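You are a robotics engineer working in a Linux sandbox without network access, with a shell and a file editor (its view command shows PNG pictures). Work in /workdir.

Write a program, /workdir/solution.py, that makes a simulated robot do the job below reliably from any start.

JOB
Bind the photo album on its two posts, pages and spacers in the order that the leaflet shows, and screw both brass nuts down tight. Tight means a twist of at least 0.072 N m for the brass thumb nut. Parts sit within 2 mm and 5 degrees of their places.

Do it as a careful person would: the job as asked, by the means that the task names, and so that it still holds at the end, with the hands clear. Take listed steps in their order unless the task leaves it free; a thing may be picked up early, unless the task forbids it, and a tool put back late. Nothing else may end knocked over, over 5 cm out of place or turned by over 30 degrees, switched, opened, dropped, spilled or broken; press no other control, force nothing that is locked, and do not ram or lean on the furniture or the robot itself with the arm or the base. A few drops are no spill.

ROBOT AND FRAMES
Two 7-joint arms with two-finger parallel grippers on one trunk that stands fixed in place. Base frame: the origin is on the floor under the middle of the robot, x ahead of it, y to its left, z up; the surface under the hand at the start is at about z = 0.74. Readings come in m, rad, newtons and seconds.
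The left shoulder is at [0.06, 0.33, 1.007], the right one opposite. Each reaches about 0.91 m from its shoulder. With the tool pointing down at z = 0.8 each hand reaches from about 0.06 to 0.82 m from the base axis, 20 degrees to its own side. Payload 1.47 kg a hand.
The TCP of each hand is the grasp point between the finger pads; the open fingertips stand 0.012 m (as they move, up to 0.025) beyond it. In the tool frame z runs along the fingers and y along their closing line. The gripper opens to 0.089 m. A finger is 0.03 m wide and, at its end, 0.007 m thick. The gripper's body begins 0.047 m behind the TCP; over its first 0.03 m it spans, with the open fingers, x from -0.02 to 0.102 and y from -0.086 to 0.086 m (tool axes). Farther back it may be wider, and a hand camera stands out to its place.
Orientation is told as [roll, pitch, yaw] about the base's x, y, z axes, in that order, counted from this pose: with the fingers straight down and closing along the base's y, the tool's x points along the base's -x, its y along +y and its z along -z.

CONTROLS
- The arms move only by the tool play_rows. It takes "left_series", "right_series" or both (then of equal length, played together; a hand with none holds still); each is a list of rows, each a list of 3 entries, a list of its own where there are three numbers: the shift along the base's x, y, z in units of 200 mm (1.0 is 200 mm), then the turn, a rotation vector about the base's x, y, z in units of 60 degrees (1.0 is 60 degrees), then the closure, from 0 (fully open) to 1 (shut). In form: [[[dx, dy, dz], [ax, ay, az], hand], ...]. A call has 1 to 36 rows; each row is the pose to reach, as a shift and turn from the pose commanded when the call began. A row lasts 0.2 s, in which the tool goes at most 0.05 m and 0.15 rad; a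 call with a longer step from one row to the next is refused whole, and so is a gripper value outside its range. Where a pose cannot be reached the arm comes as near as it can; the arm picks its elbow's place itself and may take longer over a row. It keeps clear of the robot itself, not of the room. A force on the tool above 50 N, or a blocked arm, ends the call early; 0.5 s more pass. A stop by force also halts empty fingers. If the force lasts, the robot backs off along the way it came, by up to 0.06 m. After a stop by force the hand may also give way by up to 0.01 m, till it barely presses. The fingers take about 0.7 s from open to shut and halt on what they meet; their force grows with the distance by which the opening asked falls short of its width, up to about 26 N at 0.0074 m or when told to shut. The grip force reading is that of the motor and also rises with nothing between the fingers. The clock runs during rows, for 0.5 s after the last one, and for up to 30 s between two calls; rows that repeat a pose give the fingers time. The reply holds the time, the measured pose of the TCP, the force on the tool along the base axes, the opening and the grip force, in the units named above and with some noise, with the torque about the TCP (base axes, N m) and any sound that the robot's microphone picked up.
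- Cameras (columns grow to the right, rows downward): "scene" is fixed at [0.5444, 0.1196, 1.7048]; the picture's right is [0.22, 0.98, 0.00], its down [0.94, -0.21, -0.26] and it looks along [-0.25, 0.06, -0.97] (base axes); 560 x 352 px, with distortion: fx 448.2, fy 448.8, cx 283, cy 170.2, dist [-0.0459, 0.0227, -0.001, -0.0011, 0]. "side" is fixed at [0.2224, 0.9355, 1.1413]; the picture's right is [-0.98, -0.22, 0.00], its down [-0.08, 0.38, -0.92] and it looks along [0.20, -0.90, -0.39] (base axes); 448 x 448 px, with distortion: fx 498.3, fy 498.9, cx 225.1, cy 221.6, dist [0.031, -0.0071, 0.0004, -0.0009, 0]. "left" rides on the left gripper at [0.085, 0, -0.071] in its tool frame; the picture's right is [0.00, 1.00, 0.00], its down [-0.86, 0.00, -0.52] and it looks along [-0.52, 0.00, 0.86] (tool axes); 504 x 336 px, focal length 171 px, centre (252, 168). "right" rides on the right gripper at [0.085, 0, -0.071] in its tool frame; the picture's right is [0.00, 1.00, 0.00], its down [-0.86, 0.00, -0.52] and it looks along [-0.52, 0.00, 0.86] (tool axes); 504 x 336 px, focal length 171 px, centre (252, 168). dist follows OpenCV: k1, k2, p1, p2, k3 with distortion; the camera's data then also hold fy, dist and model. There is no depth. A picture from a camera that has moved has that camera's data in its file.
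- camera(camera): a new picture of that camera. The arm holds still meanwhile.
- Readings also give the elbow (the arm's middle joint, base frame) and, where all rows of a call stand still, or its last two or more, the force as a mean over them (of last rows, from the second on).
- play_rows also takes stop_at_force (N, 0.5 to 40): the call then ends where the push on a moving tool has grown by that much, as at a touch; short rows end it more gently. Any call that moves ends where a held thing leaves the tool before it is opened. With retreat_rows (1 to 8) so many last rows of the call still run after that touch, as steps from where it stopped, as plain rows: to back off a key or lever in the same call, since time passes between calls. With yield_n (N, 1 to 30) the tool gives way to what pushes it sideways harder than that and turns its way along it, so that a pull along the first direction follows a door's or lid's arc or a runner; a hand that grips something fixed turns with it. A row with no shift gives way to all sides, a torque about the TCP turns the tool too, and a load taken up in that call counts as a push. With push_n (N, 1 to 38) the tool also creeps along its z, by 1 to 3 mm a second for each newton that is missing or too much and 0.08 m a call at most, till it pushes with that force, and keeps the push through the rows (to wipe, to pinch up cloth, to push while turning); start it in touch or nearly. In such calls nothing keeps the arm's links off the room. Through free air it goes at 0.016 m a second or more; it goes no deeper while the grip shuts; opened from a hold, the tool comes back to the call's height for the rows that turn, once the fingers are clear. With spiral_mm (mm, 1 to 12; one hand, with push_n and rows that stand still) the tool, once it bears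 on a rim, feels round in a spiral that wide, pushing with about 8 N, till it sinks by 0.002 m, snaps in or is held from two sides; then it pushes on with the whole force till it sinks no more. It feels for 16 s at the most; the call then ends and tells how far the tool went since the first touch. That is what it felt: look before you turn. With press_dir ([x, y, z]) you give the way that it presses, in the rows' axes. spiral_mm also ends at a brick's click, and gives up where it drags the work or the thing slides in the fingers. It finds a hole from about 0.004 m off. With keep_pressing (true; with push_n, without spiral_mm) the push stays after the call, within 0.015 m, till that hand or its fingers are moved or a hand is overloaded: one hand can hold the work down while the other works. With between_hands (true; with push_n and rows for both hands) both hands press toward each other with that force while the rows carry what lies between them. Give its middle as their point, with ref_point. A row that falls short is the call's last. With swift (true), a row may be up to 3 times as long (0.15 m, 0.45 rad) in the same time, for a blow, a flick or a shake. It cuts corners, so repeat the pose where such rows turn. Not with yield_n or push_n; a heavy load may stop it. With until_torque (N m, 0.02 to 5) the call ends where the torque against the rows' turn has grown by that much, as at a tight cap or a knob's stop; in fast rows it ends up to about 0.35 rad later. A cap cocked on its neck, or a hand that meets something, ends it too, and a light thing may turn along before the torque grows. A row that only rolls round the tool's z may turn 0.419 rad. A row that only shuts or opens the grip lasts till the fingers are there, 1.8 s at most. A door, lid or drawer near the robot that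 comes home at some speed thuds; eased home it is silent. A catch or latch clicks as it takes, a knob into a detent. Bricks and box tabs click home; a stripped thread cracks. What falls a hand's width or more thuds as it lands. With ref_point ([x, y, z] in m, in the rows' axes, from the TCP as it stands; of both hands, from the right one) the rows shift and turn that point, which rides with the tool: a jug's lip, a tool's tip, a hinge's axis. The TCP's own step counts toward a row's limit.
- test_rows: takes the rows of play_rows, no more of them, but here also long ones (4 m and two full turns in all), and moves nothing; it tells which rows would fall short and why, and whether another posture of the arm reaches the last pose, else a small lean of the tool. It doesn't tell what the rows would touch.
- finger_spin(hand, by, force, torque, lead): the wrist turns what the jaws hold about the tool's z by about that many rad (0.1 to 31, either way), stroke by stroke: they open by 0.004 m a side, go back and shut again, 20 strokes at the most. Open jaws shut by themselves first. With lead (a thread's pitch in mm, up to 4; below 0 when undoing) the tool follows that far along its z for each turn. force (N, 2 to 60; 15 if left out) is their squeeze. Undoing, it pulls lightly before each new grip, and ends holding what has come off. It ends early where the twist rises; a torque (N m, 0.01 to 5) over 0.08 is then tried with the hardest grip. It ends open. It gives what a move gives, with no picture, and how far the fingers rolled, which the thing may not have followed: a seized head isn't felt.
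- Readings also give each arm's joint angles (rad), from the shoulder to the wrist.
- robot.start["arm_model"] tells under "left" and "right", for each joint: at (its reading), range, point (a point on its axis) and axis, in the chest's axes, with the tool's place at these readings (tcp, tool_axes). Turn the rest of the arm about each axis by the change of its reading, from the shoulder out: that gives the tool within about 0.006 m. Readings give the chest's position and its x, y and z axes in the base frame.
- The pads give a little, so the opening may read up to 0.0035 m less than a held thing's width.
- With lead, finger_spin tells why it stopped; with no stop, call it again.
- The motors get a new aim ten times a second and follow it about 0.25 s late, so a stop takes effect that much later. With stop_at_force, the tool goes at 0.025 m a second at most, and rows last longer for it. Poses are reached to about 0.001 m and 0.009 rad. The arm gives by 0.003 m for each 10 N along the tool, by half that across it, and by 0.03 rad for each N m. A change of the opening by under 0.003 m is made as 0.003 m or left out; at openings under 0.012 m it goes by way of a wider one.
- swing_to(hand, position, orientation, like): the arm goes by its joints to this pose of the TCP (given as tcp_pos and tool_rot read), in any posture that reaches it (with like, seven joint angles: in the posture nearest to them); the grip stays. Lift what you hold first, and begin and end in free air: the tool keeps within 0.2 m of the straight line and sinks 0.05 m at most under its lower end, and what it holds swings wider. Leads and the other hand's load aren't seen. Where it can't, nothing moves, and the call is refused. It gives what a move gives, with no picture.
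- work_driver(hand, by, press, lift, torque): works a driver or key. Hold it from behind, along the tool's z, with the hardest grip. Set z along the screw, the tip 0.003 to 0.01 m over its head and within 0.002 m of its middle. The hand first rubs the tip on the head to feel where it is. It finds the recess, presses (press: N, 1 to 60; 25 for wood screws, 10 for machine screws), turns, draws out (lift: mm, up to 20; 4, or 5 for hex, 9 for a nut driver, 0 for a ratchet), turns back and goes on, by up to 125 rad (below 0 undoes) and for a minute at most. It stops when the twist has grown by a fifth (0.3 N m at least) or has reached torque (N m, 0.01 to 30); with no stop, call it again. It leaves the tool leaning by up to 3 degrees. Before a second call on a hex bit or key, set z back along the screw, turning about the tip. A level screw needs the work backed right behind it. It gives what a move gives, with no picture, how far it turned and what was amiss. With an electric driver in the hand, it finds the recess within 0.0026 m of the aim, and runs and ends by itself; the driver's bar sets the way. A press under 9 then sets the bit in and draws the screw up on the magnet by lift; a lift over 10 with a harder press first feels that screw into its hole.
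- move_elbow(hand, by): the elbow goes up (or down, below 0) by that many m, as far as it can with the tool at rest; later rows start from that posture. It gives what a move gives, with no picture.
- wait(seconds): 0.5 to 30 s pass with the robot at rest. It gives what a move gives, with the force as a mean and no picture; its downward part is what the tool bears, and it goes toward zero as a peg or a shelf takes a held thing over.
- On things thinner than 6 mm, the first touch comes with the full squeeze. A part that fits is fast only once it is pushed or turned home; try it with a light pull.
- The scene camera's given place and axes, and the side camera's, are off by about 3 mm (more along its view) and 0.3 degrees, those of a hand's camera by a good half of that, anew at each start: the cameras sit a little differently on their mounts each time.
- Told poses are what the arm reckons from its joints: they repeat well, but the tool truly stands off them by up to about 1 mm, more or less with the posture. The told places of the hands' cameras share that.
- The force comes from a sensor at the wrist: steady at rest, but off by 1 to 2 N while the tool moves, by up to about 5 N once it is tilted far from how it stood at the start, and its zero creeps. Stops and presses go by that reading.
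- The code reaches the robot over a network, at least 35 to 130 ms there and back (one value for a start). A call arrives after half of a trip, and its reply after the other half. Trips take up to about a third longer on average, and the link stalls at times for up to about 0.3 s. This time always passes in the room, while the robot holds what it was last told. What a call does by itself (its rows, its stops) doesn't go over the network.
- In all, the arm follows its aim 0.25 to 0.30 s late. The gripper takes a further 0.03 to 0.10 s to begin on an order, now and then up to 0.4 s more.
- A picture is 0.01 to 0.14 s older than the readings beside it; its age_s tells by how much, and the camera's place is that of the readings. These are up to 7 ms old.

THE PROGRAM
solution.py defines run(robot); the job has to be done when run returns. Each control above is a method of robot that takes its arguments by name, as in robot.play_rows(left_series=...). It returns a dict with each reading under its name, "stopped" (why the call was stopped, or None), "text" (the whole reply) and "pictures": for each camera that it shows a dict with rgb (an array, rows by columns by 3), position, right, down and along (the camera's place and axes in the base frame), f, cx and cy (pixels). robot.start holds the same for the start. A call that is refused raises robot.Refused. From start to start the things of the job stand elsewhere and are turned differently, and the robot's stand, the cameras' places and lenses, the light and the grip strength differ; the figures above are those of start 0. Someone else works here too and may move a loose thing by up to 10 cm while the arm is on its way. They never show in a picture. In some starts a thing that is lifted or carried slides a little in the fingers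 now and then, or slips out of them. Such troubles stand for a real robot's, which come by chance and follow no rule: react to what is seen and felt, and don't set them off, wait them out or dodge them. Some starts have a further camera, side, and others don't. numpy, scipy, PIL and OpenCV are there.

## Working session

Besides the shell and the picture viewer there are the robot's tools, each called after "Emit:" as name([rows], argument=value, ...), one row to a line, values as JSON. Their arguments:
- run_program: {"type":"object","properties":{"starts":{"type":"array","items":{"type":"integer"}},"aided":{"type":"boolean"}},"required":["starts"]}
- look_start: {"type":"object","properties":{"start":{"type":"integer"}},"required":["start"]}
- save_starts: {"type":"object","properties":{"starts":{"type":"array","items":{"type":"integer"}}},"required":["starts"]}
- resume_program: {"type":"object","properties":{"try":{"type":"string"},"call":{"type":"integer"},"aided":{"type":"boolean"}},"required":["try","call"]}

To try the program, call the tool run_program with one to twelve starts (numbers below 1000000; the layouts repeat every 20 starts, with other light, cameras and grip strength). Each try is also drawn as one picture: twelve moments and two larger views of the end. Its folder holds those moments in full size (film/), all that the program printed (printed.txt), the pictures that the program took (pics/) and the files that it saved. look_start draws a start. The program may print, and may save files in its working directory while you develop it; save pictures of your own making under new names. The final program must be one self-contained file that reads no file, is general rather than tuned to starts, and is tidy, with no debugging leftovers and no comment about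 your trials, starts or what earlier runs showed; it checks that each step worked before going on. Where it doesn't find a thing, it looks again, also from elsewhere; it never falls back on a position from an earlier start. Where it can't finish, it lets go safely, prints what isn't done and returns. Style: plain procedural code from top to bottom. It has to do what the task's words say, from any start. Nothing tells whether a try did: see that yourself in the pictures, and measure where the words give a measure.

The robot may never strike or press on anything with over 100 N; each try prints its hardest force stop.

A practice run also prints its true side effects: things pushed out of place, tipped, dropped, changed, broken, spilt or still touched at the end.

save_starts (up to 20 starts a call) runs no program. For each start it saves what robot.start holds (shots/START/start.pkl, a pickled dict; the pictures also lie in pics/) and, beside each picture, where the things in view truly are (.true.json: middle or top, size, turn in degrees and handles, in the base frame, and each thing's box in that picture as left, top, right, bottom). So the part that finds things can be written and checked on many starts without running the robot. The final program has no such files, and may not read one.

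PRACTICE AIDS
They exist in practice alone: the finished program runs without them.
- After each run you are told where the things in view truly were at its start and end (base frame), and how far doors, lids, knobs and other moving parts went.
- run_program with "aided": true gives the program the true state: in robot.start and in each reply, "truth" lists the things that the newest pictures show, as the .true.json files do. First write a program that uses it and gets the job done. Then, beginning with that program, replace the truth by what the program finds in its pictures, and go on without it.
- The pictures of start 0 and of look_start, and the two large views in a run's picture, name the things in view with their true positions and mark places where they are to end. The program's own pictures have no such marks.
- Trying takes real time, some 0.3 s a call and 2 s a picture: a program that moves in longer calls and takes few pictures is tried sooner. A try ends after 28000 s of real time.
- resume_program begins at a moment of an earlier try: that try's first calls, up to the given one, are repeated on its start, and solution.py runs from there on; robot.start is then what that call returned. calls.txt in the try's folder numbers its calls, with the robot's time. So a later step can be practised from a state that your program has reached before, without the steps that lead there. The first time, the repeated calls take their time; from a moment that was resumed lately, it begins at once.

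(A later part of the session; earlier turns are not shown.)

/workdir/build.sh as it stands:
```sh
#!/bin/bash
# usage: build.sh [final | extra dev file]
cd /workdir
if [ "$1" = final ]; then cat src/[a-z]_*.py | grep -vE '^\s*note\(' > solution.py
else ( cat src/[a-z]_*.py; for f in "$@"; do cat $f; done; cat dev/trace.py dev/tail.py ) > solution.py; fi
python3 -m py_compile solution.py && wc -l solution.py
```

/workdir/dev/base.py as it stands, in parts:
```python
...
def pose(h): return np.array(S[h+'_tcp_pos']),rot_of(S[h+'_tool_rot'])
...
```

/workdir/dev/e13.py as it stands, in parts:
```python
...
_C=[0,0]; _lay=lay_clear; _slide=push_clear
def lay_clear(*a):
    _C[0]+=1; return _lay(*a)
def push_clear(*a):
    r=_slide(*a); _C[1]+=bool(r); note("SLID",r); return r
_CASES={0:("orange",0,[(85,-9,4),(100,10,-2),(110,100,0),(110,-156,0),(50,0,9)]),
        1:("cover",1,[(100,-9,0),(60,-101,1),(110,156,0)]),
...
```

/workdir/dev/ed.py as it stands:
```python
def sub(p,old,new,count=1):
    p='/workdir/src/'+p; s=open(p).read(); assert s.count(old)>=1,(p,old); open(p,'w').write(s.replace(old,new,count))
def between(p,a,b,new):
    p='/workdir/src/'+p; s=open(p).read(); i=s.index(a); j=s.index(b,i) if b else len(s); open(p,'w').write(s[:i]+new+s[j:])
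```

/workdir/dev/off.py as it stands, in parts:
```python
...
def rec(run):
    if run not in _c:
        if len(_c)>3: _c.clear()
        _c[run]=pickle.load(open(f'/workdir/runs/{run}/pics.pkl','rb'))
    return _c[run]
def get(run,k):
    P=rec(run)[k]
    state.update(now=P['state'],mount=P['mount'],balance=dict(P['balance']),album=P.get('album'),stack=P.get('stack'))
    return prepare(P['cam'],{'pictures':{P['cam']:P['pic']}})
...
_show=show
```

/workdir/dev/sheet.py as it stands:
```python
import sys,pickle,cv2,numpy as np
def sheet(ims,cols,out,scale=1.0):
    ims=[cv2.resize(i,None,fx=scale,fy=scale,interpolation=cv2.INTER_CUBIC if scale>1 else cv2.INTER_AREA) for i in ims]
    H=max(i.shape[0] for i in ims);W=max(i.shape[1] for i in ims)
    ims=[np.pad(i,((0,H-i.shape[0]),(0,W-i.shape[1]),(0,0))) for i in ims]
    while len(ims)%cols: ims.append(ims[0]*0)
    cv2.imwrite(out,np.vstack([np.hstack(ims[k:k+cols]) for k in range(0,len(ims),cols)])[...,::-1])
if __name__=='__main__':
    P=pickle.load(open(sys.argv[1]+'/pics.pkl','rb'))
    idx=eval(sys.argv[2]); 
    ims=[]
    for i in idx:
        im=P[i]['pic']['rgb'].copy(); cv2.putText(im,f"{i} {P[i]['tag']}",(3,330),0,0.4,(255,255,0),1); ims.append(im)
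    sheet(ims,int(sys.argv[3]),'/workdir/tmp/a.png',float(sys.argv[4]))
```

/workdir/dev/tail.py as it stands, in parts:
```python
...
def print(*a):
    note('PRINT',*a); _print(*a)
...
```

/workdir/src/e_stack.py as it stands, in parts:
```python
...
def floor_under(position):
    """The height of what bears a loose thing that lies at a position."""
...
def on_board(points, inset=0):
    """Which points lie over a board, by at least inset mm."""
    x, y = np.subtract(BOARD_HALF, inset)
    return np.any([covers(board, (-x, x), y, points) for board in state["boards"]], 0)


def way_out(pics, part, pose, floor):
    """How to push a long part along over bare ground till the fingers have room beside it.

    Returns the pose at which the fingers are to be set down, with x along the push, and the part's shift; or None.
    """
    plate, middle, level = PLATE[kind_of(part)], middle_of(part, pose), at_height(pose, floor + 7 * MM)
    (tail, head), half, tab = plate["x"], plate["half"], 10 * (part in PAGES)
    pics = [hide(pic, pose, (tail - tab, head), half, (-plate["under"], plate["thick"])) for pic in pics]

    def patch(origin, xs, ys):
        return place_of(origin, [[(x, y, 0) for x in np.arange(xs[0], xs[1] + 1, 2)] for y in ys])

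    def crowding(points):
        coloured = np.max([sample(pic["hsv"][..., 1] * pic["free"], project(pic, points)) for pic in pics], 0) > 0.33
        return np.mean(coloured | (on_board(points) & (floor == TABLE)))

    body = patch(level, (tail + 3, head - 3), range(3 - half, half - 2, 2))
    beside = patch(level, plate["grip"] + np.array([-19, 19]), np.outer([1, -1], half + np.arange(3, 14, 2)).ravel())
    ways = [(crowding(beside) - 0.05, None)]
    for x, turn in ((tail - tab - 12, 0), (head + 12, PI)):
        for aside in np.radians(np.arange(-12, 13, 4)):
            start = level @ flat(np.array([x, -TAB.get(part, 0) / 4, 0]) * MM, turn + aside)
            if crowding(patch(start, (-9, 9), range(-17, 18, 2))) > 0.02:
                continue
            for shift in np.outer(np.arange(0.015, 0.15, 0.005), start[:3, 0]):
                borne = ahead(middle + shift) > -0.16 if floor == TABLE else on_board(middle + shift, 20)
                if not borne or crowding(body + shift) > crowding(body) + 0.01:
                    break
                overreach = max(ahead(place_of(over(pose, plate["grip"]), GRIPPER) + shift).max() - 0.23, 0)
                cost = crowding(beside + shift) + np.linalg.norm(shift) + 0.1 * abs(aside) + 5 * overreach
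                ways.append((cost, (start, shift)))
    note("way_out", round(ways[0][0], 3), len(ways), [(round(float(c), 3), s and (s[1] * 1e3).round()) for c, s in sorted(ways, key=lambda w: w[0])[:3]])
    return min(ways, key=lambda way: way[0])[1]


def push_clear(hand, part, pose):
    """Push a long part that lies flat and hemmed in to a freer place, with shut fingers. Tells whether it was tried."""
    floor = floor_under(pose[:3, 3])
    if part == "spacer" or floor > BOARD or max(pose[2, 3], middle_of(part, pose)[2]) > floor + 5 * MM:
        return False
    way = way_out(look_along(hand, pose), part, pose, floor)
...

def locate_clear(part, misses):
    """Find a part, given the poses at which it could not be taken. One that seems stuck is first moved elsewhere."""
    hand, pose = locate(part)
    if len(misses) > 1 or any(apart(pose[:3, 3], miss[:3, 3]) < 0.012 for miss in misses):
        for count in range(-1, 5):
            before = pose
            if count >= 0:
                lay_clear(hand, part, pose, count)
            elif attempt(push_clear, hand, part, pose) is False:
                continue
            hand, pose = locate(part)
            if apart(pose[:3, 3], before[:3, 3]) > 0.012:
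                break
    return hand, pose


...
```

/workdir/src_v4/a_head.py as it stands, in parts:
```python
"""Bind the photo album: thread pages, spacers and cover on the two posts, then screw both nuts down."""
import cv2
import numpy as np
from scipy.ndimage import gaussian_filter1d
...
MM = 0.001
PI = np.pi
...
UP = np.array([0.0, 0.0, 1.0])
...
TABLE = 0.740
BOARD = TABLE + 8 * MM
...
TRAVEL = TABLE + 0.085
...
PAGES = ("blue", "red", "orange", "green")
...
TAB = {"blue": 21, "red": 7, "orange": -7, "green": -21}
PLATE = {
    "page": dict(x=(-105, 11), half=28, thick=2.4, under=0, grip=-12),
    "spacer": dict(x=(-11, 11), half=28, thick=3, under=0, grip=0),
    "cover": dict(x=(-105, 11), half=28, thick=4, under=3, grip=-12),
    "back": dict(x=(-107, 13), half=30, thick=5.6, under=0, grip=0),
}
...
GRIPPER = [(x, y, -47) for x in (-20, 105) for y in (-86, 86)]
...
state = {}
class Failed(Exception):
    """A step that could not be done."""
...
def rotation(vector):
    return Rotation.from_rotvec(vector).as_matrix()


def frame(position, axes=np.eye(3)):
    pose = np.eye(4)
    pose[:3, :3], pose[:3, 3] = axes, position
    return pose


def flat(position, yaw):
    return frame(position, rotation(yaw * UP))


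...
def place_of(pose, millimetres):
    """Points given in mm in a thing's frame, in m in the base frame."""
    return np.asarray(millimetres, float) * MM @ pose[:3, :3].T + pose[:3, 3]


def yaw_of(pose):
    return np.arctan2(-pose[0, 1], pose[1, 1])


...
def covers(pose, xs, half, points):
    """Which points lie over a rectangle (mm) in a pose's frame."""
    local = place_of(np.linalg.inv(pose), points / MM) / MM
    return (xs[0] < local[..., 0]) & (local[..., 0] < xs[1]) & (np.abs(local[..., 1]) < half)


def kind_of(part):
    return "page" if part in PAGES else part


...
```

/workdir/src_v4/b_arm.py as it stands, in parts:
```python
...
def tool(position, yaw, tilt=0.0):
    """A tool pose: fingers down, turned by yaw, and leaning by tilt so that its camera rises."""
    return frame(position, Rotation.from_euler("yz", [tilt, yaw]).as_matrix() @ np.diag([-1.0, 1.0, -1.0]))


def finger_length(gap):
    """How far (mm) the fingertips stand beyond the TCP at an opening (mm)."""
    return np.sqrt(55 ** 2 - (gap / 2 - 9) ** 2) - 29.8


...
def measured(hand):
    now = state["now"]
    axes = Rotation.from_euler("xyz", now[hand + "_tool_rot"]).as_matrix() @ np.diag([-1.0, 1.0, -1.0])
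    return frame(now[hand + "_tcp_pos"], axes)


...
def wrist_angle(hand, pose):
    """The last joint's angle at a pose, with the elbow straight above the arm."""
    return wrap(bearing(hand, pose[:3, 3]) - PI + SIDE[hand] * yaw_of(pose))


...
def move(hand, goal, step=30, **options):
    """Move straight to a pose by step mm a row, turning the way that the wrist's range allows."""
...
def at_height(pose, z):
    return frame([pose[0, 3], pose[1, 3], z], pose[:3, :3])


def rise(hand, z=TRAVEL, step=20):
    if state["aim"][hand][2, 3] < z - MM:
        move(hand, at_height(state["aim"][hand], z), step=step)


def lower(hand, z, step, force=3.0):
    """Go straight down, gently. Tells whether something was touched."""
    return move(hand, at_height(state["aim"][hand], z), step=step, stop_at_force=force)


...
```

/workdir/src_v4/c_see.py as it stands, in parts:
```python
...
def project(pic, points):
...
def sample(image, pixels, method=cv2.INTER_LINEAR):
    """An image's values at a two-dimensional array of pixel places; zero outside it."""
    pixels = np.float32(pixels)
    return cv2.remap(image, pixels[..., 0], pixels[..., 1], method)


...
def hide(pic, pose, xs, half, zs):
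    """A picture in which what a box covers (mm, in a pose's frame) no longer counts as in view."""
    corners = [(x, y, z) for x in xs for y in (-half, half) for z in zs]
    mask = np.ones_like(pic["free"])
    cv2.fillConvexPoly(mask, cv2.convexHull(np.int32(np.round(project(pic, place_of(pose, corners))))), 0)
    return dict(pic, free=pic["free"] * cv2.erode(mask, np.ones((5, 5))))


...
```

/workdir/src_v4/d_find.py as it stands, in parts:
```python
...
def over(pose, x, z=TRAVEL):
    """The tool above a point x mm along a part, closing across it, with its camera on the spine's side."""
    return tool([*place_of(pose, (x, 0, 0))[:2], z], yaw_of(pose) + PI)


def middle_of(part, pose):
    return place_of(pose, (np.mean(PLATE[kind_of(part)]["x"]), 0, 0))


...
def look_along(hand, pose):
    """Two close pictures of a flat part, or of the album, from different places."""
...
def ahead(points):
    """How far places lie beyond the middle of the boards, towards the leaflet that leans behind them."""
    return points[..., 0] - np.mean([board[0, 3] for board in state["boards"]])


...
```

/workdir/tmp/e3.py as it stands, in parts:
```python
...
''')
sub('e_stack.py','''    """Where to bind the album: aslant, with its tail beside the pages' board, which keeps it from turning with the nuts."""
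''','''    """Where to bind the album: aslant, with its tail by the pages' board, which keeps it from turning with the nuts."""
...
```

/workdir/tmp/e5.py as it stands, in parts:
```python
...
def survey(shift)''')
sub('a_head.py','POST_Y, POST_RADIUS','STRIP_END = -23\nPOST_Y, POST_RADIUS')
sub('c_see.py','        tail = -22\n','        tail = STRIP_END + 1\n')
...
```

```bash
cd /workdir; python3 - <<'E'
import sys; sys.path.insert(0,'dev')
from ed import *
between('e_stack.py','def way_out(pics, part, pose, floor):','def locate_clear(part, misses):','''def way_out(pics, part, pose, floor):
    """How to push a long part along over bare ground till the fingers have room beside it.

    Returns the pose at which a fingertip is to be set down, with x along the push, and the stroke (m); or None.
    """
    plate, middle, level = PLATE[kind_of(part)], middle_of(part, pose), flat([*pose[:2, 3], floor], yaw_of(pose))
    (tail, head), half, tab = plate["x"], plate["half"], 10 * (part in PAGES)
    pics = [hide(pic, pose, (tail - tab, head), half, (-plate["under"], plate["thick"])) for pic in pics]

    def patch(origin, xs, ys):
        return place_of(origin, [[(x, y, 7) for x in np.arange(xs[0], xs[1] + 1, 2)] for y in ys])

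    def crowding(points):
        coloured = np.max([sample(pic["hsv"][..., 1] * pic["free"], project(pic, points)) for pic in pics], 0) > 0.33
        return np.mean(coloured | (on_board(points) & (floor == TABLE)))

    body = patch(level, (tail + 3, head - 3), range(3 - half, half - 2, 2))
    beside = patch(level, plate["grip"] + np.array([-19, 19]), np.outer([1, -1], half + np.arange(3, 14, 2)).ravel())
    front = ahead(place_of(over(pose, plate["grip"]), GRIPPER)).max()
    ways = [(crowding(beside) - 0.05, None)]
    for (x, turn), y, aside in product(((tail - tab - 4, 0), (head + 4, PI)), (0, 6, -6, 12, -12), range(-12, 13, 4)):
        start = level @ flat([x * MM, y * MM, 0], turn + np.radians(aside))
        off_tab = abs(y - TAB.get(part, 0))
        lead = 4 + tab * (turn == 0 and off_tab > 20)
        skew = abs(y) + abs(aside) + 30 * (turn == 0 and off_tab <= 20 and abs(TAB.get(part, 0)) > 14)
        if crowding(patch(start, (-12, 0), range(-17, 18, 2))) > 0.02:
            continue
        for distance in np.arange(0.015, 0.15, 0.005):
            shift = distance * start[:3, 0]
            borne = ahead(middle + shift) > -0.16 if floor == TABLE else on_board(middle + shift, 20)
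            if not borne or crowding(body + shift) > crowding(body) + 0.02:
                break
            cost = crowding(beside + shift) + distance + 0.002 * skew + 5 * max(front + shift[0] - 0.23, 0)
            ways.append((cost, (start, distance + lead * MM)))
    note("way_out", round(ways[0][0], 3), len(ways), [(round(float(c), 3), s and (_show(np.linalg.inv(level) @ s[0]), round(s[1] * 1e3))) for c, s in sorted(ways, key=lambda w: w[0])[:2]])
    return min(ways, key=lambda way: way[0])[1]


def push_clear(hand, part, pose):
    """Push a long part that lies flat and hemmed in to a freer place. Tells whether there was a way.

    One finger's flat pad pushes against its end, while the tool is rolled so that the other one passes above it.
    """
    floor = floor_under(pose[:3, 3])
    if part == "spacer" or floor > BOARD or max(pose[2, 3], middle_of(part, pose)[2]) > floor + 5 * MM:
        return False
    way = way_out(look_along(hand, pose), part, pose, floor)
    if way is None:
        return False
    (start, stroke), gap = way, 80
    rolled = start @ frame([0, 0, 0], rotation([0, -0.13, 0]))
    goal = min((rolled @ tool([gap / 2 * MM, 0, finger_length(gap) * MM], turn) for turn in (PI / 2, -PI / 2)),
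               key=lambda goal: abs(wrist_angle(hand, goal)))
    state["gap"][hand], state["lost"][part] = gap, pose
    move(hand, at_height(goal, TRAVEL))
    move(hand, at_height(goal, goal[2, 3] + 0.016), step=15)
    lower(hand, goal[2, 3] - 0.002, 2)
    if measured(hand)[2, 3] > goal[2, 3] + 0.003:
        raise Failed("the fingers came down on something")
    goal = at_height(goal, max(measured(hand)[2, 3], goal[2, 3]))
    move(hand, frame(stroke * start[:3, 0]) @ goal, step=4, stop_at_force=6)
    move(hand, frame(4 * MM * (UP - start[:3, 0])) @ state["aim"][hand])
    state["lost"][part] = frame((measured(hand)[:3, 3] - goal[:3, 3]) * [1, 1, 0]) @ pose
    rise(hand)
    return True


''')
sub('a_head.py','import cv2\n','from itertools import product\n\nimport cv2\n')
s=open('dev/e13.py').read()
s=s.replace('''[(85,-9,4),(100,10,-2),(110,100,0),(110,-156,0),(50,0,9)]''','''[(85,-9,4),(100,10,-2),(110,100,0),(110,-156,0),(95,-11,0)]''')
s=s.replace('''    _C[0]+=1; return _lay(*a)''','''    _C[0]+=1
    if _C[0]>1: raise SystemError("push failed")
    return _lay(*a)''')
open('dev/e13.py','w').write(s)
E
./build.sh dev/e13.py
cat > /tmp/t.py <<'E'
import sys; sys.path.insert(0,'/workdir/dev')
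from off import *
def note(*a): print(*a)
import off; off.note=note
for run,part,poses in (('050_start7','orange',[([575.2, 327.6, 749.0],2.4),([591.2, 346.3, 751.2],-1.7),([601.5, 435.7, 748.6],-0.1)]),('050_start4','orange',[([623.5, 325.1, 751.6],3.6)]),('050_start2','cover',[([592.5, -94.2, 749.7],-0.2),([553.4, -186.6, 751.2],0.9)])):
    R=rec(run); ks=[k for k,P in enumerate(R) if 'look_along<push_clear' in P['tag']]
    b={'050_start7':[(0.49,0.335,0),(0.491,-0.086,3)],'050_start4':[(0.54,0.335,0),(0.554,-0.086,-1)],'050_start2':[(0.49,0.335,0),(0.49,-0.085,0)]}[run]
    state['boards']=[flat([x,y,BOARD],np.radians(a)) for x,y,a in b]
    for i,(p,a) in enumerate(poses):
        pics=[get(run,k) for k in ks[2*i:2*i+2]]
        t=time.time(); way_out(pics,part,flat(np.array(p)*MM,np.radians(a)),BOARD); print(round(time.time()-t,1))
E
python3 /tmp/t.py
```

```text
1852 solution.py
way_out 0.45 35 [(0.431, ('[15.0, -0.0, 0.0] yaw 168.0 roll 0.0 pitch -0.0', 19)), (0.443, ('[15.0, 6.0, 0.0] yaw 168.0 roll 0.0 pitch -0.0', 19))]
0.1
way_out 0.45 103 [(0.113, ('[-119.0, -6.0, 0.0] yaw 0.0 roll 0.0 pitch -0.0', 49)), (0.121, ('[-119.0, -6.0, 0.0] yaw 4.0 roll 0.0 pitch -0.0', 49))]
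0.1
way_out 0.375 228 [(0.081, ('[-119.0, 0.0, 0.0] yaw 0.0 roll 0.0 pitch -0.0', 39)), (0.088, ('[-119.0, 0.0, 0.0] yaw -4.0 roll 0.0 pitch -0.0', 39))]
0.2
way_out 0.45 28 [(0.384, ('[15.0, 6.0, 0.0] yaw 168.0 roll 0.0 pitch -0.0', 19)), (0.389, ('[15.0, 6.0, 0.0] yaw 168.0 roll 0.0 pitch -0.0', 24))]
0.1
way_out 0.088 1021 [(0.015, ('[-109.0, -0.0, 0.0] yaw -0.0 roll 0.0 pitch -0.0', 19)), (0.02, ('[-109.0, -0.0, 0.0] yaw -0.0 roll 0.0 pitch -0.0', 24))]
0.8
way_out 0.446 796 [(0.05, ('[-109.0, 0.0, 0.0] yaw -0.0 roll 0.0 pitch -0.0', 54)), (0.055, ('[-109.0, 0.0, 0.0] yaw -0.0 roll 0.0 pitch -0.0', 59))]
0.7
```

```bash
cd /workdir; cat > /tmp/t2.py <<'E'
import sys; sys.path.insert(0,'/workdir/dev')
from off import *
ims=[]
for run,p,a in (('050_start7',[575.2, 327.6, 749.0],2.4),('050_start4',[623.5, 325.1, 751.6],3.6)):
    R=rec(run); ks=[k for k,P in enumerate(R) if 'look_along<push_clear' in P['tag']]
    pose=flat(np.array(p)*MM,np.radians(a)); level=flat([*pose[:2,3],BOARD],yaw_of(pose))
    pts=place_of(level,[[(x,y,7) for x in np.arange(-190,90,0.7)] for y in np.arange(70,-70,-0.7)])
    for k in ks[:2]:
        pic=hide(get(run,k),pose,(-115,11),28,(0,2.4))
        px=project(pic,pts); im=sample(pic['rgb'],px); m=sample(pic['hsv'][...,1]*pic['free'],px)>0.33
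        im2=im.copy(); im2[m]=(255,0,255); ims+= [im,im2]
sheet(ims,4,'/tmp/v.png')
E
python3 /tmp/t2.py
```

```text
(no output)
```

View /tmp/v.png

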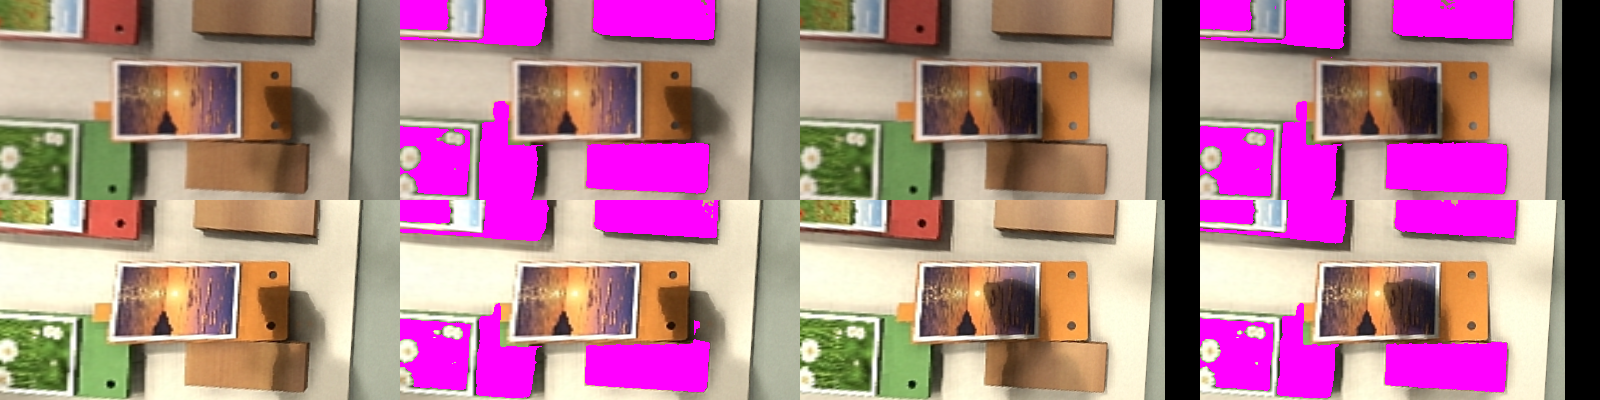

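```bash
cd /workdir; python3 - <<'E'
import sys; sys.path.insert(0,'dev')
from ed import *
sub('e_stack.py','''    ways = [(crowding(beside) - 0.05, None)]
''','''    ways = [(np.inf, None)]
''')
sub('e_stack.py','''((tail - tab - 4, 0), (head + 4, PI))''','''((tail - tab - 6, 0), (head + 6, PI))''')
sub('e_stack.py','''lead = 4 + tab''','''lead = 6 + tab''')
sub('e_stack.py','''            cost = crowding(beside + shift) + distance + 0.002 * skew + 5 * max(front + shift[0] - 0.23, 0)
            ways.append((cost, (start, distance + lead * MM)))
''','''            if crowding(beside + shift) < crowding(beside) / 3 - 0.02:
                cost = crowding(beside + shift) + distance + 0.002 * skew + 5 * max(front + shift[0] - 0.23, 0)
                ways.append((cost, (start, distance + lead * MM)))
''')
sub('e_stack.py','round(ways[0][0], 3), len(ways)','round(crowding(beside), 3), len(ways)')
s=open('dev/e13.py').read()
s=s.replace('''[(85,-9,4),(100,10,-2),(110,100,0),(110,-156,0),(95,-11,0)]''','''[(108,-10,0),(100,10,-2),(110,100,0),(110,-156,0),(85,-5,-6)]''')
s=s.replace('if _C[0]>1: raise','if _C[0]>2: raise')
open('dev/e13.py','w').write(s)
E
./build.sh dev/e13.py; python3 /tmp/t.py | cut -c1-150
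```

```text
1853 solution.py
way_out 0.5 1 [(inf, None)]
0.1
way_out 0.5 56 [(0.113, ('[-121.0, -6.0, 0.0] yaw 0.0 roll 0.0 pitch -0.0', 51)), (0.121, ('[-121.0, -6.0, 0.0] yaw 4.0 roll 0.0 pitch -0.0', 51))]
0.2
way_out 0.425 69 [(0.081, ('[-121.0, 0.0, 0.0] yaw 0.0 roll 0.0 pitch -0.0', 41)), (0.088, ('[-121.0, 0.0, 0.0] yaw -4.0 roll 0.0 pitch -0.0', 41))]
0.3
way_out 0.5 1 [(inf, None)]
0.1
way_out 0.138 416 [(0.015, ('[-111.0, -0.0, 0.0] yaw -0.0 roll 0.0 pitch -0.0', 21)), (0.02, ('[-111.0, -0.0, 0.0] yaw -0.0 roll 0.0 pitch -0.0', 26))
1.2
way_out 0.496 486 [(0.05, ('[-111.0, 0.0, 0.0] yaw -0.0 roll 0.0 pitch -0.0', 56)), (0.055, ('[-111.0, 0.0, 0.0] yaw -0.0 roll 0.0 pitch -0.0', 61))]
0.9
```

Emit:
run_program(starts=[4,2,7], aided=true)

```text
start 4: the program ran to its end; ended at 204 s after 143 calls; force stops 0; side effects: none; picture: runs/051_start4/film.png
truly, at the start (base frame, m): album back middle [0.567, 0.129, 0.76], turned -54.0 degrees; lake page middle [0.603, 0.28, 0.759], turned -90.0 degrees; spacer strip middle [0.644, -0.026, 0.757], turned -91.0 degrees; poppies page middle [0.467, 0.39, 0.759], turned -90.0 degrees; spacer strip middle [0.589, -0.026, 0.757], turned -91.0 degrees; sunset page middle [0.603, 0.39, 0.759], turned -90.0 degrees; spacer strip middle [0.534, -0.025, 0.757], turned -91.0 degrees; daisies page middle [0.467, 0.28, 0.759], turned -90.0 degrees; album cover middle [0.598, -0.141, 0.756], turned -91.0 degrees; brass thumb nut middle [0.403, -0.121, 0.747], turned -81.0 degrees; brass thumb nut middle [0.475, -0.07, 0.754], turned -179.0 degrees; album cover board middle [0.554, -0.086, 0.748], turned -91.0 degrees; album page board middle [0.54, 0.335, 0.748], turned -90.0 degrees; cardboard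 base middle [0.55, -0.3, 0.745], turned 95.0 degrees; photo album leaflet middle [0.855, 0.218, 0.873], turned -103.0 degrees
truly, at the end (base frame, m): album back middle [0.461, 0.157, 0.76], turned -110.0 degrees; lake page middle [0.456, 0.159, 0.749], turned -110.0 degrees; spacer strip middle [0.644, -0.026, 0.757], turned -91.0 degrees; poppies page middle [0.467, 0.39, 0.759], turned -90.0 degrees; spacer strip middle [0.589, -0.026, 0.757], turned -91.0 degrees; sunset page middle [0.596, 0.325, 0.751], turned -90.0 degrees; spacer strip middle [0.534, -0.025, 0.757], turned -91.0 degrees; daisies page middle [0.467, 0.28, 0.759], turned -90.0 degrees; album cover middle [0.598, -0.141, 0.756], turned -91.0 degrees; brass thumb nut middle [0.403, -0.121, 0.747], turned -81.0 degrees; brass thumb nut middle [0.475, -0.07, 0.754], turned -179.0 degrees; album page board middle [0.54, 0.335, 0.748], turned -90.0 degrees; cardboard base middle [0.55, -0.3, 0.745], turned 95.0 degrees; photo album leaflet middle [0.855, 0.218, 0.873], turned -103.0 degrees; album cover board middle [0.554, -0.086, 0.748], turned -91.0 degrees
the fingers came down on something
The orange: the fingers missed what they were to take.
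The orange: the fingers missed what they were to take.
Traceback (most recent call last):
  File "solution.py", line 1848, in run
    try: _run(_Proxy(robot))
         ~~~~^^^^^^^^^^^^^^^
  File "solution.py", line 1742, in run
    _C[:]=0,0; hand,pose=locate_clear(part,missed); tries+='R'*_C[0]+'S'*_C[1]
                         ~~~~~~~~~~~~^^^^^^^^^^^^^
  File "solution.py", line 1184, in locate_clear
    lay_clear(hand, part, pose, count)
    ~~~~~~~~~^^^^^^^^^^^^^^^^^^^^^^^^^
  File "solution.py", line 1726, in lay_clear
    if _C[0]>2: raise SystemError("push failed")
                ^^^^^^^^^^^^^^^^^^^^^^^^^^^^^^^^
SystemError: push failed

clock 204 cpu 17 pics 30

start 2: the program ran to its end; ended at 358 s after 236 calls; force stops 0; side effects: none; picture: runs/051_start2/film.png
truly, at the start (base frame, m): album back middle [0.516, 0.128, 0.76], turned 28.0 degrees; lake page middle [0.553, 0.28, 0.759], turned -90.0 degrees; spacer strip middle [0.58, -0.025, 0.757], turned -90.0 degrees; poppies page middle [0.417, 0.39, 0.759], turned -90.0 degrees; spacer strip middle [0.525, -0.025, 0.757], turned -90.0 degrees; sunset page middle [0.553, 0.39, 0.759], turned -90.0 degrees; spacer strip middle [0.47, -0.025, 0.757], turned -90.0 degrees; daisies page middle [0.417, 0.28, 0.759], turned -90.0 degrees; album cover middle [0.535, -0.14, 0.756], turned -90.0 degrees; brass thumb nut middle [0.621, 0.036, 0.754], turned -89.0 degrees; brass thumb nut middle [0.328, -0.087, 0.746], turned 35.0 degrees; cardboard base middle [0.457, -0.292, 0.745], turned 95.0 degrees; album cover board middle [0.49, -0.085, 0.748], turned -90.0 degrees; album page board middle [0.49, 0.335, 0.748], turned -90.0 degrees; photo album leaflet middle [0.817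, 0.067, 0.873], turned -106.0 degrees
truly, at the end (base frame, m): album back middle [0.383, 0.152, 0.76], turned -125.0 degrees; lake page middle [0.553, 0.28, 0.759], turned -90.0 degrees; spacer strip middle [0.589, -0.025, 0.756], turned -90.0 degrees; poppies page middle [0.417, 0.39, 0.759], turned -90.0 degrees; spacer strip middle [0.525, -0.025, 0.757], turned -90.0 degrees; sunset page middle [0.553, 0.39, 0.759], turned -90.0 degrees; spacer strip middle [0.47, -0.025, 0.757], turned -90.0 degrees; daisies page middle [0.417, 0.28, 0.759], turned -90.0 degrees; album cover middle [0.503, 0.082, 0.742], turned -81.0 degrees; brass thumb nut middle [0.621, 0.036, 0.754], turned -89.0 degrees; brass thumb nut middle [0.328, -0.087, 0.746], turned 35.0 degrees; cardboard base middle [0.457, -0.292, 0.745], turned 95.0 degrees; album page board middle [0.49, 0.335, 0.748], turned -90.0 degrees; album cover board middle [0.49, -0.085, 0.748], turned -90.0 degrees
The album: stopped in row 4 (left hand): the held thing left the tool; the commanded pose is now the measured one.
the fingers came down on something
the fingers came down on something
the fingers came down on something
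the fingers came down on something
the fingers came down on something
cover o xSo xSo xSxSxSo
clock 358 cpu 39 pics 52

start 7: the program ran to its end; ended at 202 s after 143 calls; force stops 0; side effects: none; picture: runs/051_start7/film.png
truly, at the start (base frame, m): album back middle [0.442, 0.12, 0.76], turned -83.0 degrees; lake page middle [0.553, 0.28, 0.759], turned -90.0 degrees; spacer strip middle [0.578, -0.021, 0.757], turned -87.0 degrees; poppies page middle [0.417, 0.39, 0.759], turned -90.0 degrees; spacer strip middle [0.523, -0.024, 0.757], turned -87.0 degrees; sunset page middle [0.553, 0.39, 0.759], turned -90.0 degrees; spacer strip middle [0.468, -0.027, 0.757], turned -87.0 degrees; daisies page middle [0.417, 0.28, 0.759], turned -90.0 degrees; album cover middle [0.539, -0.138, 0.756], turned -87.0 degrees; brass thumb nut middle [0.536, -0.083, 0.754], turned 169.0 degrees; brass thumb nut middle [0.432, -0.174, 0.754], turned -129.0 degrees; cardboard base middle [0.44, -0.296, 0.745], turned 90.0 degrees; album cover board middle [0.491, -0.086, 0.748], turned -87.0 degrees; album page board middle [0.49, 0.335, 0.748], turned -90.0 degrees; photo album leaflet middle [0.776, 0.136, 0.873], turned -89.0 degrees
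truly, at the end (base frame, m): album back middle [0.41, 0.158, 0.76], turned -110.0 degrees; lake page middle [0.405, 0.16, 0.749], turned -111.0 degrees; spacer strip middle [0.578, -0.021, 0.757], turned -87.0 degrees; poppies page middle [0.417, 0.39, 0.759], turned -90.0 degrees; spacer strip middle [0.523, -0.024, 0.757], turned -87.0 degrees; sunset page middle [0.551, 0.325, 0.751], turned -90.0 degrees; spacer strip middle [0.468, -0.027, 0.757], turned -87.0 degrees; daisies page middle [0.417, 0.28, 0.759], turned -90.0 degrees; album cover middle [0.539, -0.138, 0.756], turned -87.0 degrees; brass thumb nut middle [0.536, -0.083, 0.754], turned 169.0 degrees; brass thumb nut middle [0.432, -0.174, 0.754], turned -129.0 degrees; album page board middle [0.49, 0.335, 0.748], turned -90.0 degrees; cardboard base middle [0.44, -0.296, 0.745], turned 90.0 degrees; photo album leaflet middle [0.776, 0.136, 0.873], turned -89.0 degrees; album cover board middle [0.491, -0.086, 0.748], turned -87.0 degrees
the fingers came down on something
The orange: the fingers missed what they were to take.
The orange: the fingers missed what they were to take.
Traceback (most recent call last):
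  File "solution.py", line 1848, in run
    try: _run(_Proxy(robot))
         ~~~~^^^^^^^^^^^^^^^
  File "solution.py", line 1742, in run
    _C[:]=0,0; hand,pose=locate_clear(part,missed); tries+='R'*_C[0]+'S'*_C[1]
                         ~~~~~~~~~~~~^^^^^^^^^^^^^
  File "solution.py", line 1184, in locate_clear
    lay_clear(hand, part, pose, count)
    ~~~~~~~~~^^^^^^^^^^^^^^^^^^^^^^^^^
  File "solution.py", line 1726, in lay_clear
    if _C[0]>2: raise SystemError("push failed")
                ^^^^^^^^^^^^^^^^^^^^^^^^^^^^^^^^
SystemError: push failed

clock 202 cpu 16 pics 30
```

```bash
cd /workdir; for s in 4 7 2; do echo "== $s"; grep -nE "way_out|SLID|TRIAL|push_clear|# locate" runs/051_start$s/log.txt | grep -vE "camera|travel<|rise" | sed -E 's/play_rows //; s/<push_clear<push_clear<attempt<locate_clear//; s/j3=.*j7=[-0-9.]+//; s/stopped in row/row/; s/the force on the tool changed.*//; s/ T\[[^]]*\]//; s/ r\[[^]]*\]//' | cut -c1-200 | sed -n '5,$p' | awk -v s=$s 's!=2 || NR<=10 || NR>22' | head -42; done
```

```text
== 4
122:# locate ['orange'] -> (left, [647.1, 324.5, 750.7] yaw -0.3 lean 0.4)
137:# locate ['orange'] -> (left, [647.4, 324.8, 748.4] yaw 0.1 lean 0.4)
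143:# way_out 0.475 104 [(0.06, ('[-121.0, 0.0, 0.0] yaw -0.0 lean 0.0', 41)), (0.063, ('[-121.0, 0.0, 0.0] yaw -0.0 lean 0.0', 46))]
144:92 t126.5 move  L p[563.7, 325.2, 824.7] F[-0.2, 0.1, 0.3] w80.1 g0.1  E[-0.3, 0.6, -0.3]
145:93 t127.9 move  L p[564.3, 323.9, 785.0] F[-0.1, 0.1, -0.4] w80.1 g0.2  E[0.3, -0.7, 0.3]
146:94 t130.7 move<lower {'stop_at_force': 3.0} L p[564.6, 324.6, 769.2] F[0.1, 0.0, 1.1] w80.1 g0.6  STOP:row 11 (left hand): 
147:95 t132.2 move {'stop_at_force': 6} L p[575.9, 324.4, 771.3] F[-0.2, 0.4, 3.0] w80.3 g0.9  STOP:row 5 (left hand): 
148:96 t133.2 move  L p[571.5, 325.0, 773.2] F[0.5, 0.2, -0.4] w80.1 g0.2  E[-0.4, 0.6, 0.0]
150:# SLID True
158:# locate ['orange'] -> (left, [647.7, 325.2, 747.6] yaw 0.7 lean 0.4)
186:# locate ['orange'] -> (left, [648.3, 325.0, 747.7] yaw 0.3 lean 0.1)
214:# locate ['orange'] -> (left, [648.3, 325.4, 748.1] yaw 0.5 lean 0.1)
== 7
122:# locate ['orange'] -> (left, [599.7, 327.0, 748.2] yaw 0.4 lean 0.1)
137:# locate ['orange'] -> (left, [599.9, 327.0, 748.5] yaw 0.6 lean 0.2)
143:# way_out 0.45 122 [(0.075, ('[-121.0, 0.0, 0.0] yaw -0.0 lean 0.0', 41)), (0.083, ('[-121.0, 0.0, 0.0] yaw 4.0 lean 0.0', 41))]
144:92 t123.0 move  L p[516.7, 326.4, 824.6] F[-0.1, 0.3, 0.1] w79.9 g0.2  E[0.2, 0.3, -0.4]
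145:93 t124.4 move  L p[516.5, 325.4, 784.9] F[0.2, 0.0, 0.2] w79.9 g0.1  E[-0.0, -0.7, 0.2]
146:94 t127.2 move<lower {'stop_at_force': 3.0} L p[516.7, 326.4, 769.4] F[-0.1, 0.3, 1.0] w79.9 g0.2  STOP:row 11 (left hand): 
147:95 t128.8 move {'stop_at_force': 6} L p[527.3, 326.9, 770.9] F[0.0, -0.1, 2.6] w80.4 g0.3  STOP:row 5 (left hand): 
148:96 t129.8 move  L p[523.6, 326.7, 773.0] F[-0.1, 0.1, -0.1] w79.9 g0.0  E[0.3, 0.7, -0.4]
150:# SLID True
158:# locate ['orange'] -> (left, [603.7, 328.2, 748.3] yaw 0.9 lean 0.6)
186:# locate ['orange'] -> (left, [603.7, 325.2, 748.1] yaw 0.5 lean 0.3)
214:# locate ['orange'] -> (left, [603.8, 325.0, 747.8] yaw 0.0 lean 0.1)
== 2
116:# locate ['cover'] -> (right, [591.4, -94.6, 749.1] yaw 0.3 lean 1.7)
122:# way_out 0.15 416 [(0.015, ('[-111.0, 0.0, 0.0] yaw -0.0 lean 0.0', 21)), (0.02, ('[-111.0, 0.0, 0.0] yaw -0.0 lean 0.0', 26))]
123:82 t116.6 move  R p[518.1, -94.8, 825.2] F[0.0, -0.1, -0.1] w80.0 g0.0  E[0.1, 0.2, 0.2]
124:83 t118.0 move  R p[518.1, -94.6, 784.5] F[-0.2, -0.1, 0.1] w80.0 g0.0  E[0.1, 0.4, -0.2]
125:84 t120.7 move<lower {'stop_at_force': 3.0} R p[518.6, -94.6, 769.0] F[-0.2, 0.1, 0.4] w80.0 g0.3  STOP:row 10 (right hand): 
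126:85 t122.7 move {'stop_at_force': 6} R p[539.5, -95.2, 768.8] F[-0.6, -0.1, 0.1] w80.0 g0.1  E[0.5, -0.3, -0.2]
127:86 t123.7 move  R p[535.5, -94.8, 773.0] F[0.0, -0.2, 0.0] w80.0 g0.0  E[0.3, 0.2, 0.1]
129:# SLID True
137:# locate ['cover'] -> (right, [607.2, -94.1, 749.2] yaw 0.4 lean 1.8)
147:# TRIAL xSo
239:# locate ['cover'] -> (left, [602.1, 70.0, 743.0] yaw -0.1 lean 1.7)
245:# way_out 0.5 529 [(0.079, ('[17.0, 0.0, 0.0] yaw 168.0 lean 0.0', 61)), (0.084, ('[17.0, 0.0, 0.0] yaw 168.0 lean 0.0', 66))]
246:167 t248.6 move  L p[582.8, 78.1, 824.6] F[-1.1, -0.5, -0.8] w79.6 g0.0  E[0.5, 0.2, -0.4]
247:168 t250.2 move  L p[582.0, 77.2, 776.7] F[-1.0, 0.3, -0.9] w79.6 g0.0  E[-0.3, -0.7, 0.0]
248:169 t253.1 move<lower {'stop_at_force': 3.0} L p[582.8, 77.2, 761.2] F[-1.7, 0.2, 0.5] w80.0 g0.0  STOP:row 11 (left hand): 
249:170 t257.1 move {'stop_at_force': 6} L p[524.2, 90.3, 761.0] F[-0.7, 0.8, 1.3] w80.0 g0.5  E[1.5, -0.4, -0.2]
250:171 t258.1 move  L p[526.8, 89.5, 765.0] F[-1.0, -0.2, -1.1] w79.6 g0.1  E[-0.3, -0.2, -0.1]
252:# SLID True
260:# locate ['cover'] -> (left, [547.1, 77.8, 744.0] yaw -3.0 lean 2.2)
275:# locate ['cover'] -> (left, [546.5, 77.8, 742.8] yaw -3.0 lean 1.6)
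281:# way_out 0.129 428 [(0.036, ('[17.0, 0.0, 0.0] yaw 172.0 lean 0.0', 26)), (0.037, ('[17.0, 0.0, 0.0] yaw 176.0 lean 0.0', 31))]
282:191 t287.8 move  L p[527.1, 84.6, 825.5] F[-1.0, 0.1, -0.8] w79.6 g0.1  E[0.6, 0.5, 0.5]
283:192 t289.4 move  L p[526.5, 83.8, 776.8] F[-1.4, 0.0, -1.1] w79.6 g0.1  E[-0.0, -0.3, 0.1]
284:193 t292.3 move<lower {'stop_at_force': 3.0} L p[527.5, 83.4, 761.1] F[-1.7, 0.4, 0.8] w80.0 g0.0  STOP:row 11 (left hand): 
285:194 t294.6 move {'stop_at_force': 6} L p[501.9, 88.5, 761.4] F[0.1, -0.1, -0.6] w80.0 g0.9  E[0.9, -0.6, 0.3]
286:195 t295.6 move  L p[505.4, 88.0, 764.6] F[-0.8, 0.1, -0.9] w79.6 g0.0  E[0.2, -0.1, -0.6]
288:# SLID True
296:# locate ['cover'] -> (left, [524.1, 78.3, 743.7] yaw 6.1 lean 2.0)
311:# locate ['cover'] -> (left, [524.2, 78.2, 743.6] yaw 6.2 lean 2.0)
317:# way_out 0.196 454 [(0.041, ('[-111.0, -0.0, 0.0] yaw 8.0 lean 0.0', 31)), (0.042, ('[-111.0, -0.0, 0.0] yaw 4.0 lean 0.0', 36))]
318:215 t325.1 move  L p[449.7, 75.5, 825.0] F[-0.8, 0.3, -0.9] w79.6 g0.1  E[-0.6, 0.0, 0.0]
319:216 t326.7 move  L p[450.1, 75.3, 776.3] F[-0.8, -0.2, -0.4] w79.6 g0.0  E[-0.2, -0.2, -0.4]
320:217 t329.2 move<lower {'stop_at_force': 3.0} L p[451.1, 74.7, 761.5] F[-0.9, 0.2, 0.4] w80.0 g0.1  STOP:row 10 (left hand): 
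321:218 t331.7 move {'stop_at_force': 6} L p[481.1, 82.5, 761.6] F[-1.2, -0.1, -0.2] w79.6 g0.1  E[0.7, -0.6, 0.1]
322:219 t332.7 move  L p[477.2, 81.5, 765.3] F[-1.1, 0.0, -1.0] w79.6 g0.2  E[0.5, -0.4, -0.2]
324:# SLID True
332:# locate ['cover'] -> (left, [549.7, 88.6, 744.3] yaw 9.4 lean 2.4)
342:# TRIAL xSxSxSo
```

```bash
cd /workdir; python3 - <<'E'
import sys; sys.path.insert(0,'dev')
from ed import *
between('e_stack.py','    def crowding(points):','def push_clear(','''    def crowding(points):
        coloured = np.max([sample(pic["hsv"][..., 1] * pic["free"], project(pic, points)) for pic in pics], 0) > 0.33
        return np.mean(coloured | (floor == TABLE) & on_board(points, -2) | covers(state["album"], (-130, 30), 45, points))

    body = patch(level, (tail + 3, head - 3), range(3 - half, half - 2, 2))
    beside = patch(level, plate["grip"] + np.array([-19, 19]), np.outer([1, -1], half + np.arange(3, 14, 2)).ravel())
    front = ahead(place_of(over(pose, plate["grip"]), GRIPPER)).max()
    ends, ways = ((tail - tab - 6, 0, 6 + tab), (head + 6, PI, 6)), [(np.inf, None)]
    for (x, turn, lead), y, aside in product(ends, (0, 6, -6, 12, -12), range(-12, 13, 4)):
        start = level @ flat([x * MM, y * MM, 0], turn + np.radians(aside))
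        if crowding(patch(start, (-12, 0), range(-17, 18, 2))) > 0.02:
            continue
        for distance in np.arange(0.015, 0.12, 0.005):
            shift = distance * start[:3, 0]
            borne = ahead(middle + shift) > -0.16 if floor == TABLE else on_board(middle + shift, 25)
            if not borne or crowding(body + shift) > crowding(body) + 0.02:
                break
            if crowding(beside + shift) < min(crowding(beside) - 0.04, 0.04):
                cost = crowding(beside + shift) + distance + 0.002 * (abs(y) + abs(aside))
                ways.append((cost + 5 * max(front + shift[0] - 0.23, 0), (start, distance + lead * MM)))
    note("way_out", round(crowding(beside), 3), len(ways), [(round(float(c), 3), s and (_show(np.linalg.inv(level) @ s[0]), round(s[1] * 1e3))) for c, s in sorted(ways, key=lambda w: w[0])[:2]])
    return min(ways, key=lambda way: way[0])[1]


''')
between('e_stack.py','    goal = at_height(goal, max(measured(hand)[2, 3], goal[2, 3]))','def locate_clear(','''    press = {"push_n": 2} if touched else {}
    goal = at_height(goal, max(measured(hand)[2, 3], goal[2, 3]))
    move(hand, frame(stroke * start[:3, 0]) @ goal, step=3, **press)
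    state["aim"][hand] = measured(hand)
    move(hand, frame(4 * MM * (UP - start[:3, 0])) @ state["aim"][hand])
    rise(hand)
    state["lost"][part] = frame(stroke * start[:3, 0]) @ pose
    return True


''')
sub('e_stack.py','''    lower(hand, goal[2, 3] - 0.002, 2)
    if measured''','''    touched = lower(hand, goal[2, 3] - 0.003, 2)
    if measured''')
E
./build.sh dev/e13.py
```

```text
1852 solution.py
```

Emit:
run_program(starts=[4,7], aided=true)

```text
start 4: the program ran to its end; ended at 243 s after 171 calls; force stops 0; side effects: none; picture: runs/052_start4/film.png
truly, at the start (base frame, m): album back middle [0.567, 0.129, 0.76], turned -54.0 degrees; lake page middle [0.603, 0.28, 0.759], turned -90.0 degrees; spacer strip middle [0.644, -0.026, 0.757], turned -91.0 degrees; poppies page middle [0.467, 0.39, 0.759], turned -90.0 degrees; spacer strip middle [0.589, -0.026, 0.757], turned -91.0 degrees; sunset page middle [0.603, 0.39, 0.759], turned -90.0 degrees; spacer strip middle [0.534, -0.025, 0.757], turned -91.0 degrees; daisies page middle [0.467, 0.28, 0.759], turned -90.0 degrees; album cover middle [0.598, -0.141, 0.756], turned -91.0 degrees; brass thumb nut middle [0.403, -0.121, 0.747], turned -81.0 degrees; brass thumb nut middle [0.475, -0.07, 0.754], turned -179.0 degrees; album cover board middle [0.554, -0.086, 0.748], turned -91.0 degrees; album page board middle [0.54, 0.335, 0.748], turned -90.0 degrees; cardboard base middle [0.55, -0.3, 0.745], turned 95.0 degrees; photo album leaflet middle [0.855, 0.218, 0.873], turned -103.0 degrees
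truly, at the end (base frame, m): album back middle [0.459, 0.157, 0.76], turned -110.0 degrees; lake page middle [0.455, 0.158, 0.749], turned -110.0 degrees; spacer strip middle [0.644, -0.026, 0.757], turned -91.0 degrees; poppies page middle [0.467, 0.39, 0.759], turned -90.0 degrees; spacer strip middle [0.589, -0.026, 0.757], turned -91.0 degrees; sunset page middle [0.635, 0.325, 0.751], turned -90.0 degrees; spacer strip middle [0.534, -0.025, 0.757], turned -91.0 degrees; daisies page middle [0.467, 0.28, 0.759], turned -90.0 degrees; album cover middle [0.598, -0.141, 0.756], turned -91.0 degrees; brass thumb nut middle [0.403, -0.121, 0.747], turned -81.0 degrees; brass thumb nut middle [0.475, -0.07, 0.754], turned -179.0 degrees; album page board middle [0.54, 0.335, 0.748], turned -90.0 degrees; photo album leaflet middle [0.855, 0.218, 0.873], turned -103.0 degrees; cardboard base middle [0.55, -0.3, 0.745], turned 95.0 degrees; album cover board middle [0.554, -0.086, 0.748], turned -91.0 degrees
the fingers came down on something
the fingers came down on something
The orange: the fingers missed what they were to take.
The orange: the fingers missed what they were to take.
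Traceback (most recent call last):
  File "solution.py", line 1847, in run
    try: _run(_Proxy(robot))
         ~~~~^^^^^^^^^^^^^^^
  File "solution.py", line 1741, in run
    _C[:]=0,0; hand,pose=locate_clear(part,missed); tries+='R'*_C[0]+'S'*_C[1]
                         ~~~~~~~~~~~~^^^^^^^^^^^^^
  File "solution.py", line 1183, in locate_clear
    lay_clear(hand, part, pose, count)
    ~~~~~~~~~^^^^^^^^^^^^^^^^^^^^^^^^^
  File "solution.py", line 1725, in lay_clear
    if _C[0]>2: raise SystemError("push failed")
                ^^^^^^^^^^^^^^^^^^^^^^^^^^^^^^^^
SystemError: push failed

clock 243 cpu 23 pics 38

start 7: the program ran to its end; ended at 437 s after 297 calls; force stops 0; side effects: none; picture: runs/052_start7/film.png
truly, at the start (base frame, m): album back middle [0.442, 0.12, 0.76], turned -83.0 degrees; lake page middle [0.553, 0.28, 0.759], turned -90.0 degrees; spacer strip middle [0.578, -0.021, 0.757], turned -87.0 degrees; poppies page middle [0.417, 0.39, 0.759], turned -90.0 degrees; spacer strip middle [0.523, -0.024, 0.757], turned -87.0 degrees; sunset page middle [0.553, 0.39, 0.759], turned -90.0 degrees; spacer strip middle [0.468, -0.027, 0.757], turned -87.0 degrees; daisies page middle [0.417, 0.28, 0.759], turned -90.0 degrees; album cover middle [0.539, -0.138, 0.756], turned -87.0 degrees; brass thumb nut middle [0.536, -0.083, 0.754], turned 169.0 degrees; brass thumb nut middle [0.432, -0.174, 0.754], turned -129.0 degrees; cardboard base middle [0.44, -0.296, 0.745], turned 90.0 degrees; album cover board middle [0.491, -0.086, 0.748], turned -87.0 degrees; album page board middle [0.49, 0.335, 0.748], turned -90.0 degrees; photo album leaflet middle [0.776, 0.136, 0.873], turned -89.0 degrees
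truly, at the end (base frame, m): album back middle [0.41, 0.158, 0.76], turned -110.0 degrees; lake page middle [0.406, 0.16, 0.749], turned -110.0 degrees; spacer strip middle [0.578, -0.021, 0.757], turned -87.0 degrees; poppies page middle [0.417, 0.39, 0.759], turned -90.0 degrees; spacer strip middle [0.523, -0.024, 0.757], turned -87.0 degrees; sunset page middle [0.548, 0.18, 0.743], turned -90.0 degrees; spacer strip middle [0.468, -0.027, 0.757], turned -87.0 degrees; daisies page middle [0.417, 0.28, 0.759], turned -90.0 degrees; album cover middle [0.539, -0.138, 0.756], turned -87.0 degrees; brass thumb nut middle [0.536, -0.083, 0.754], turned 169.0 degrees; brass thumb nut middle [0.432, -0.174, 0.754], turned -129.0 degrees; cardboard base middle [0.44, -0.296, 0.745], turned 90.0 degrees; album page board middle [0.49, 0.335, 0.748], turned -90.0 degrees; photo album leaflet middle [0.777, 0.136, 0.873], turned -90.0 degrees; album cover board middle [0.491, -0.086, 0.748], turned -87.0 degrees
the fingers came down on something
the fingers came down on something
the fingers came down on something
the fingers came down on something
the fingers came down on something
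The orange: the fingers missed what they were to take.
The orange: the fingers missed what they were to take.
Traceback (most recent call last):
  File "solution.py", line 1847, in run
    try: _run(_Proxy(robot))
         ~~~~^^^^^^^^^^^^^^^
  File "solution.py", line 1741, in run
    _C[:]=0,0; hand,pose=locate_clear(part,missed); tries+='R'*_C[0]+'S'*_C[1]
                         ~~~~~~~~~~~~^^^^^^^^^^^^^
  File "solution.py", line 1183, in locate_clear
    lay_clear(hand, part, pose, count)
    ~~~~~~~~~^^^^^^^^^^^^^^^^^^^^^^^^^
  File "solution.py", line 1725, in lay_clear
    if _C[0]>2: raise SystemError("push failed")
                ^^^^^^^^^^^^^^^^^^^^^^^^^^^^^^^^
SystemError: push failed

clock 437 cpu 39 pics 63
```

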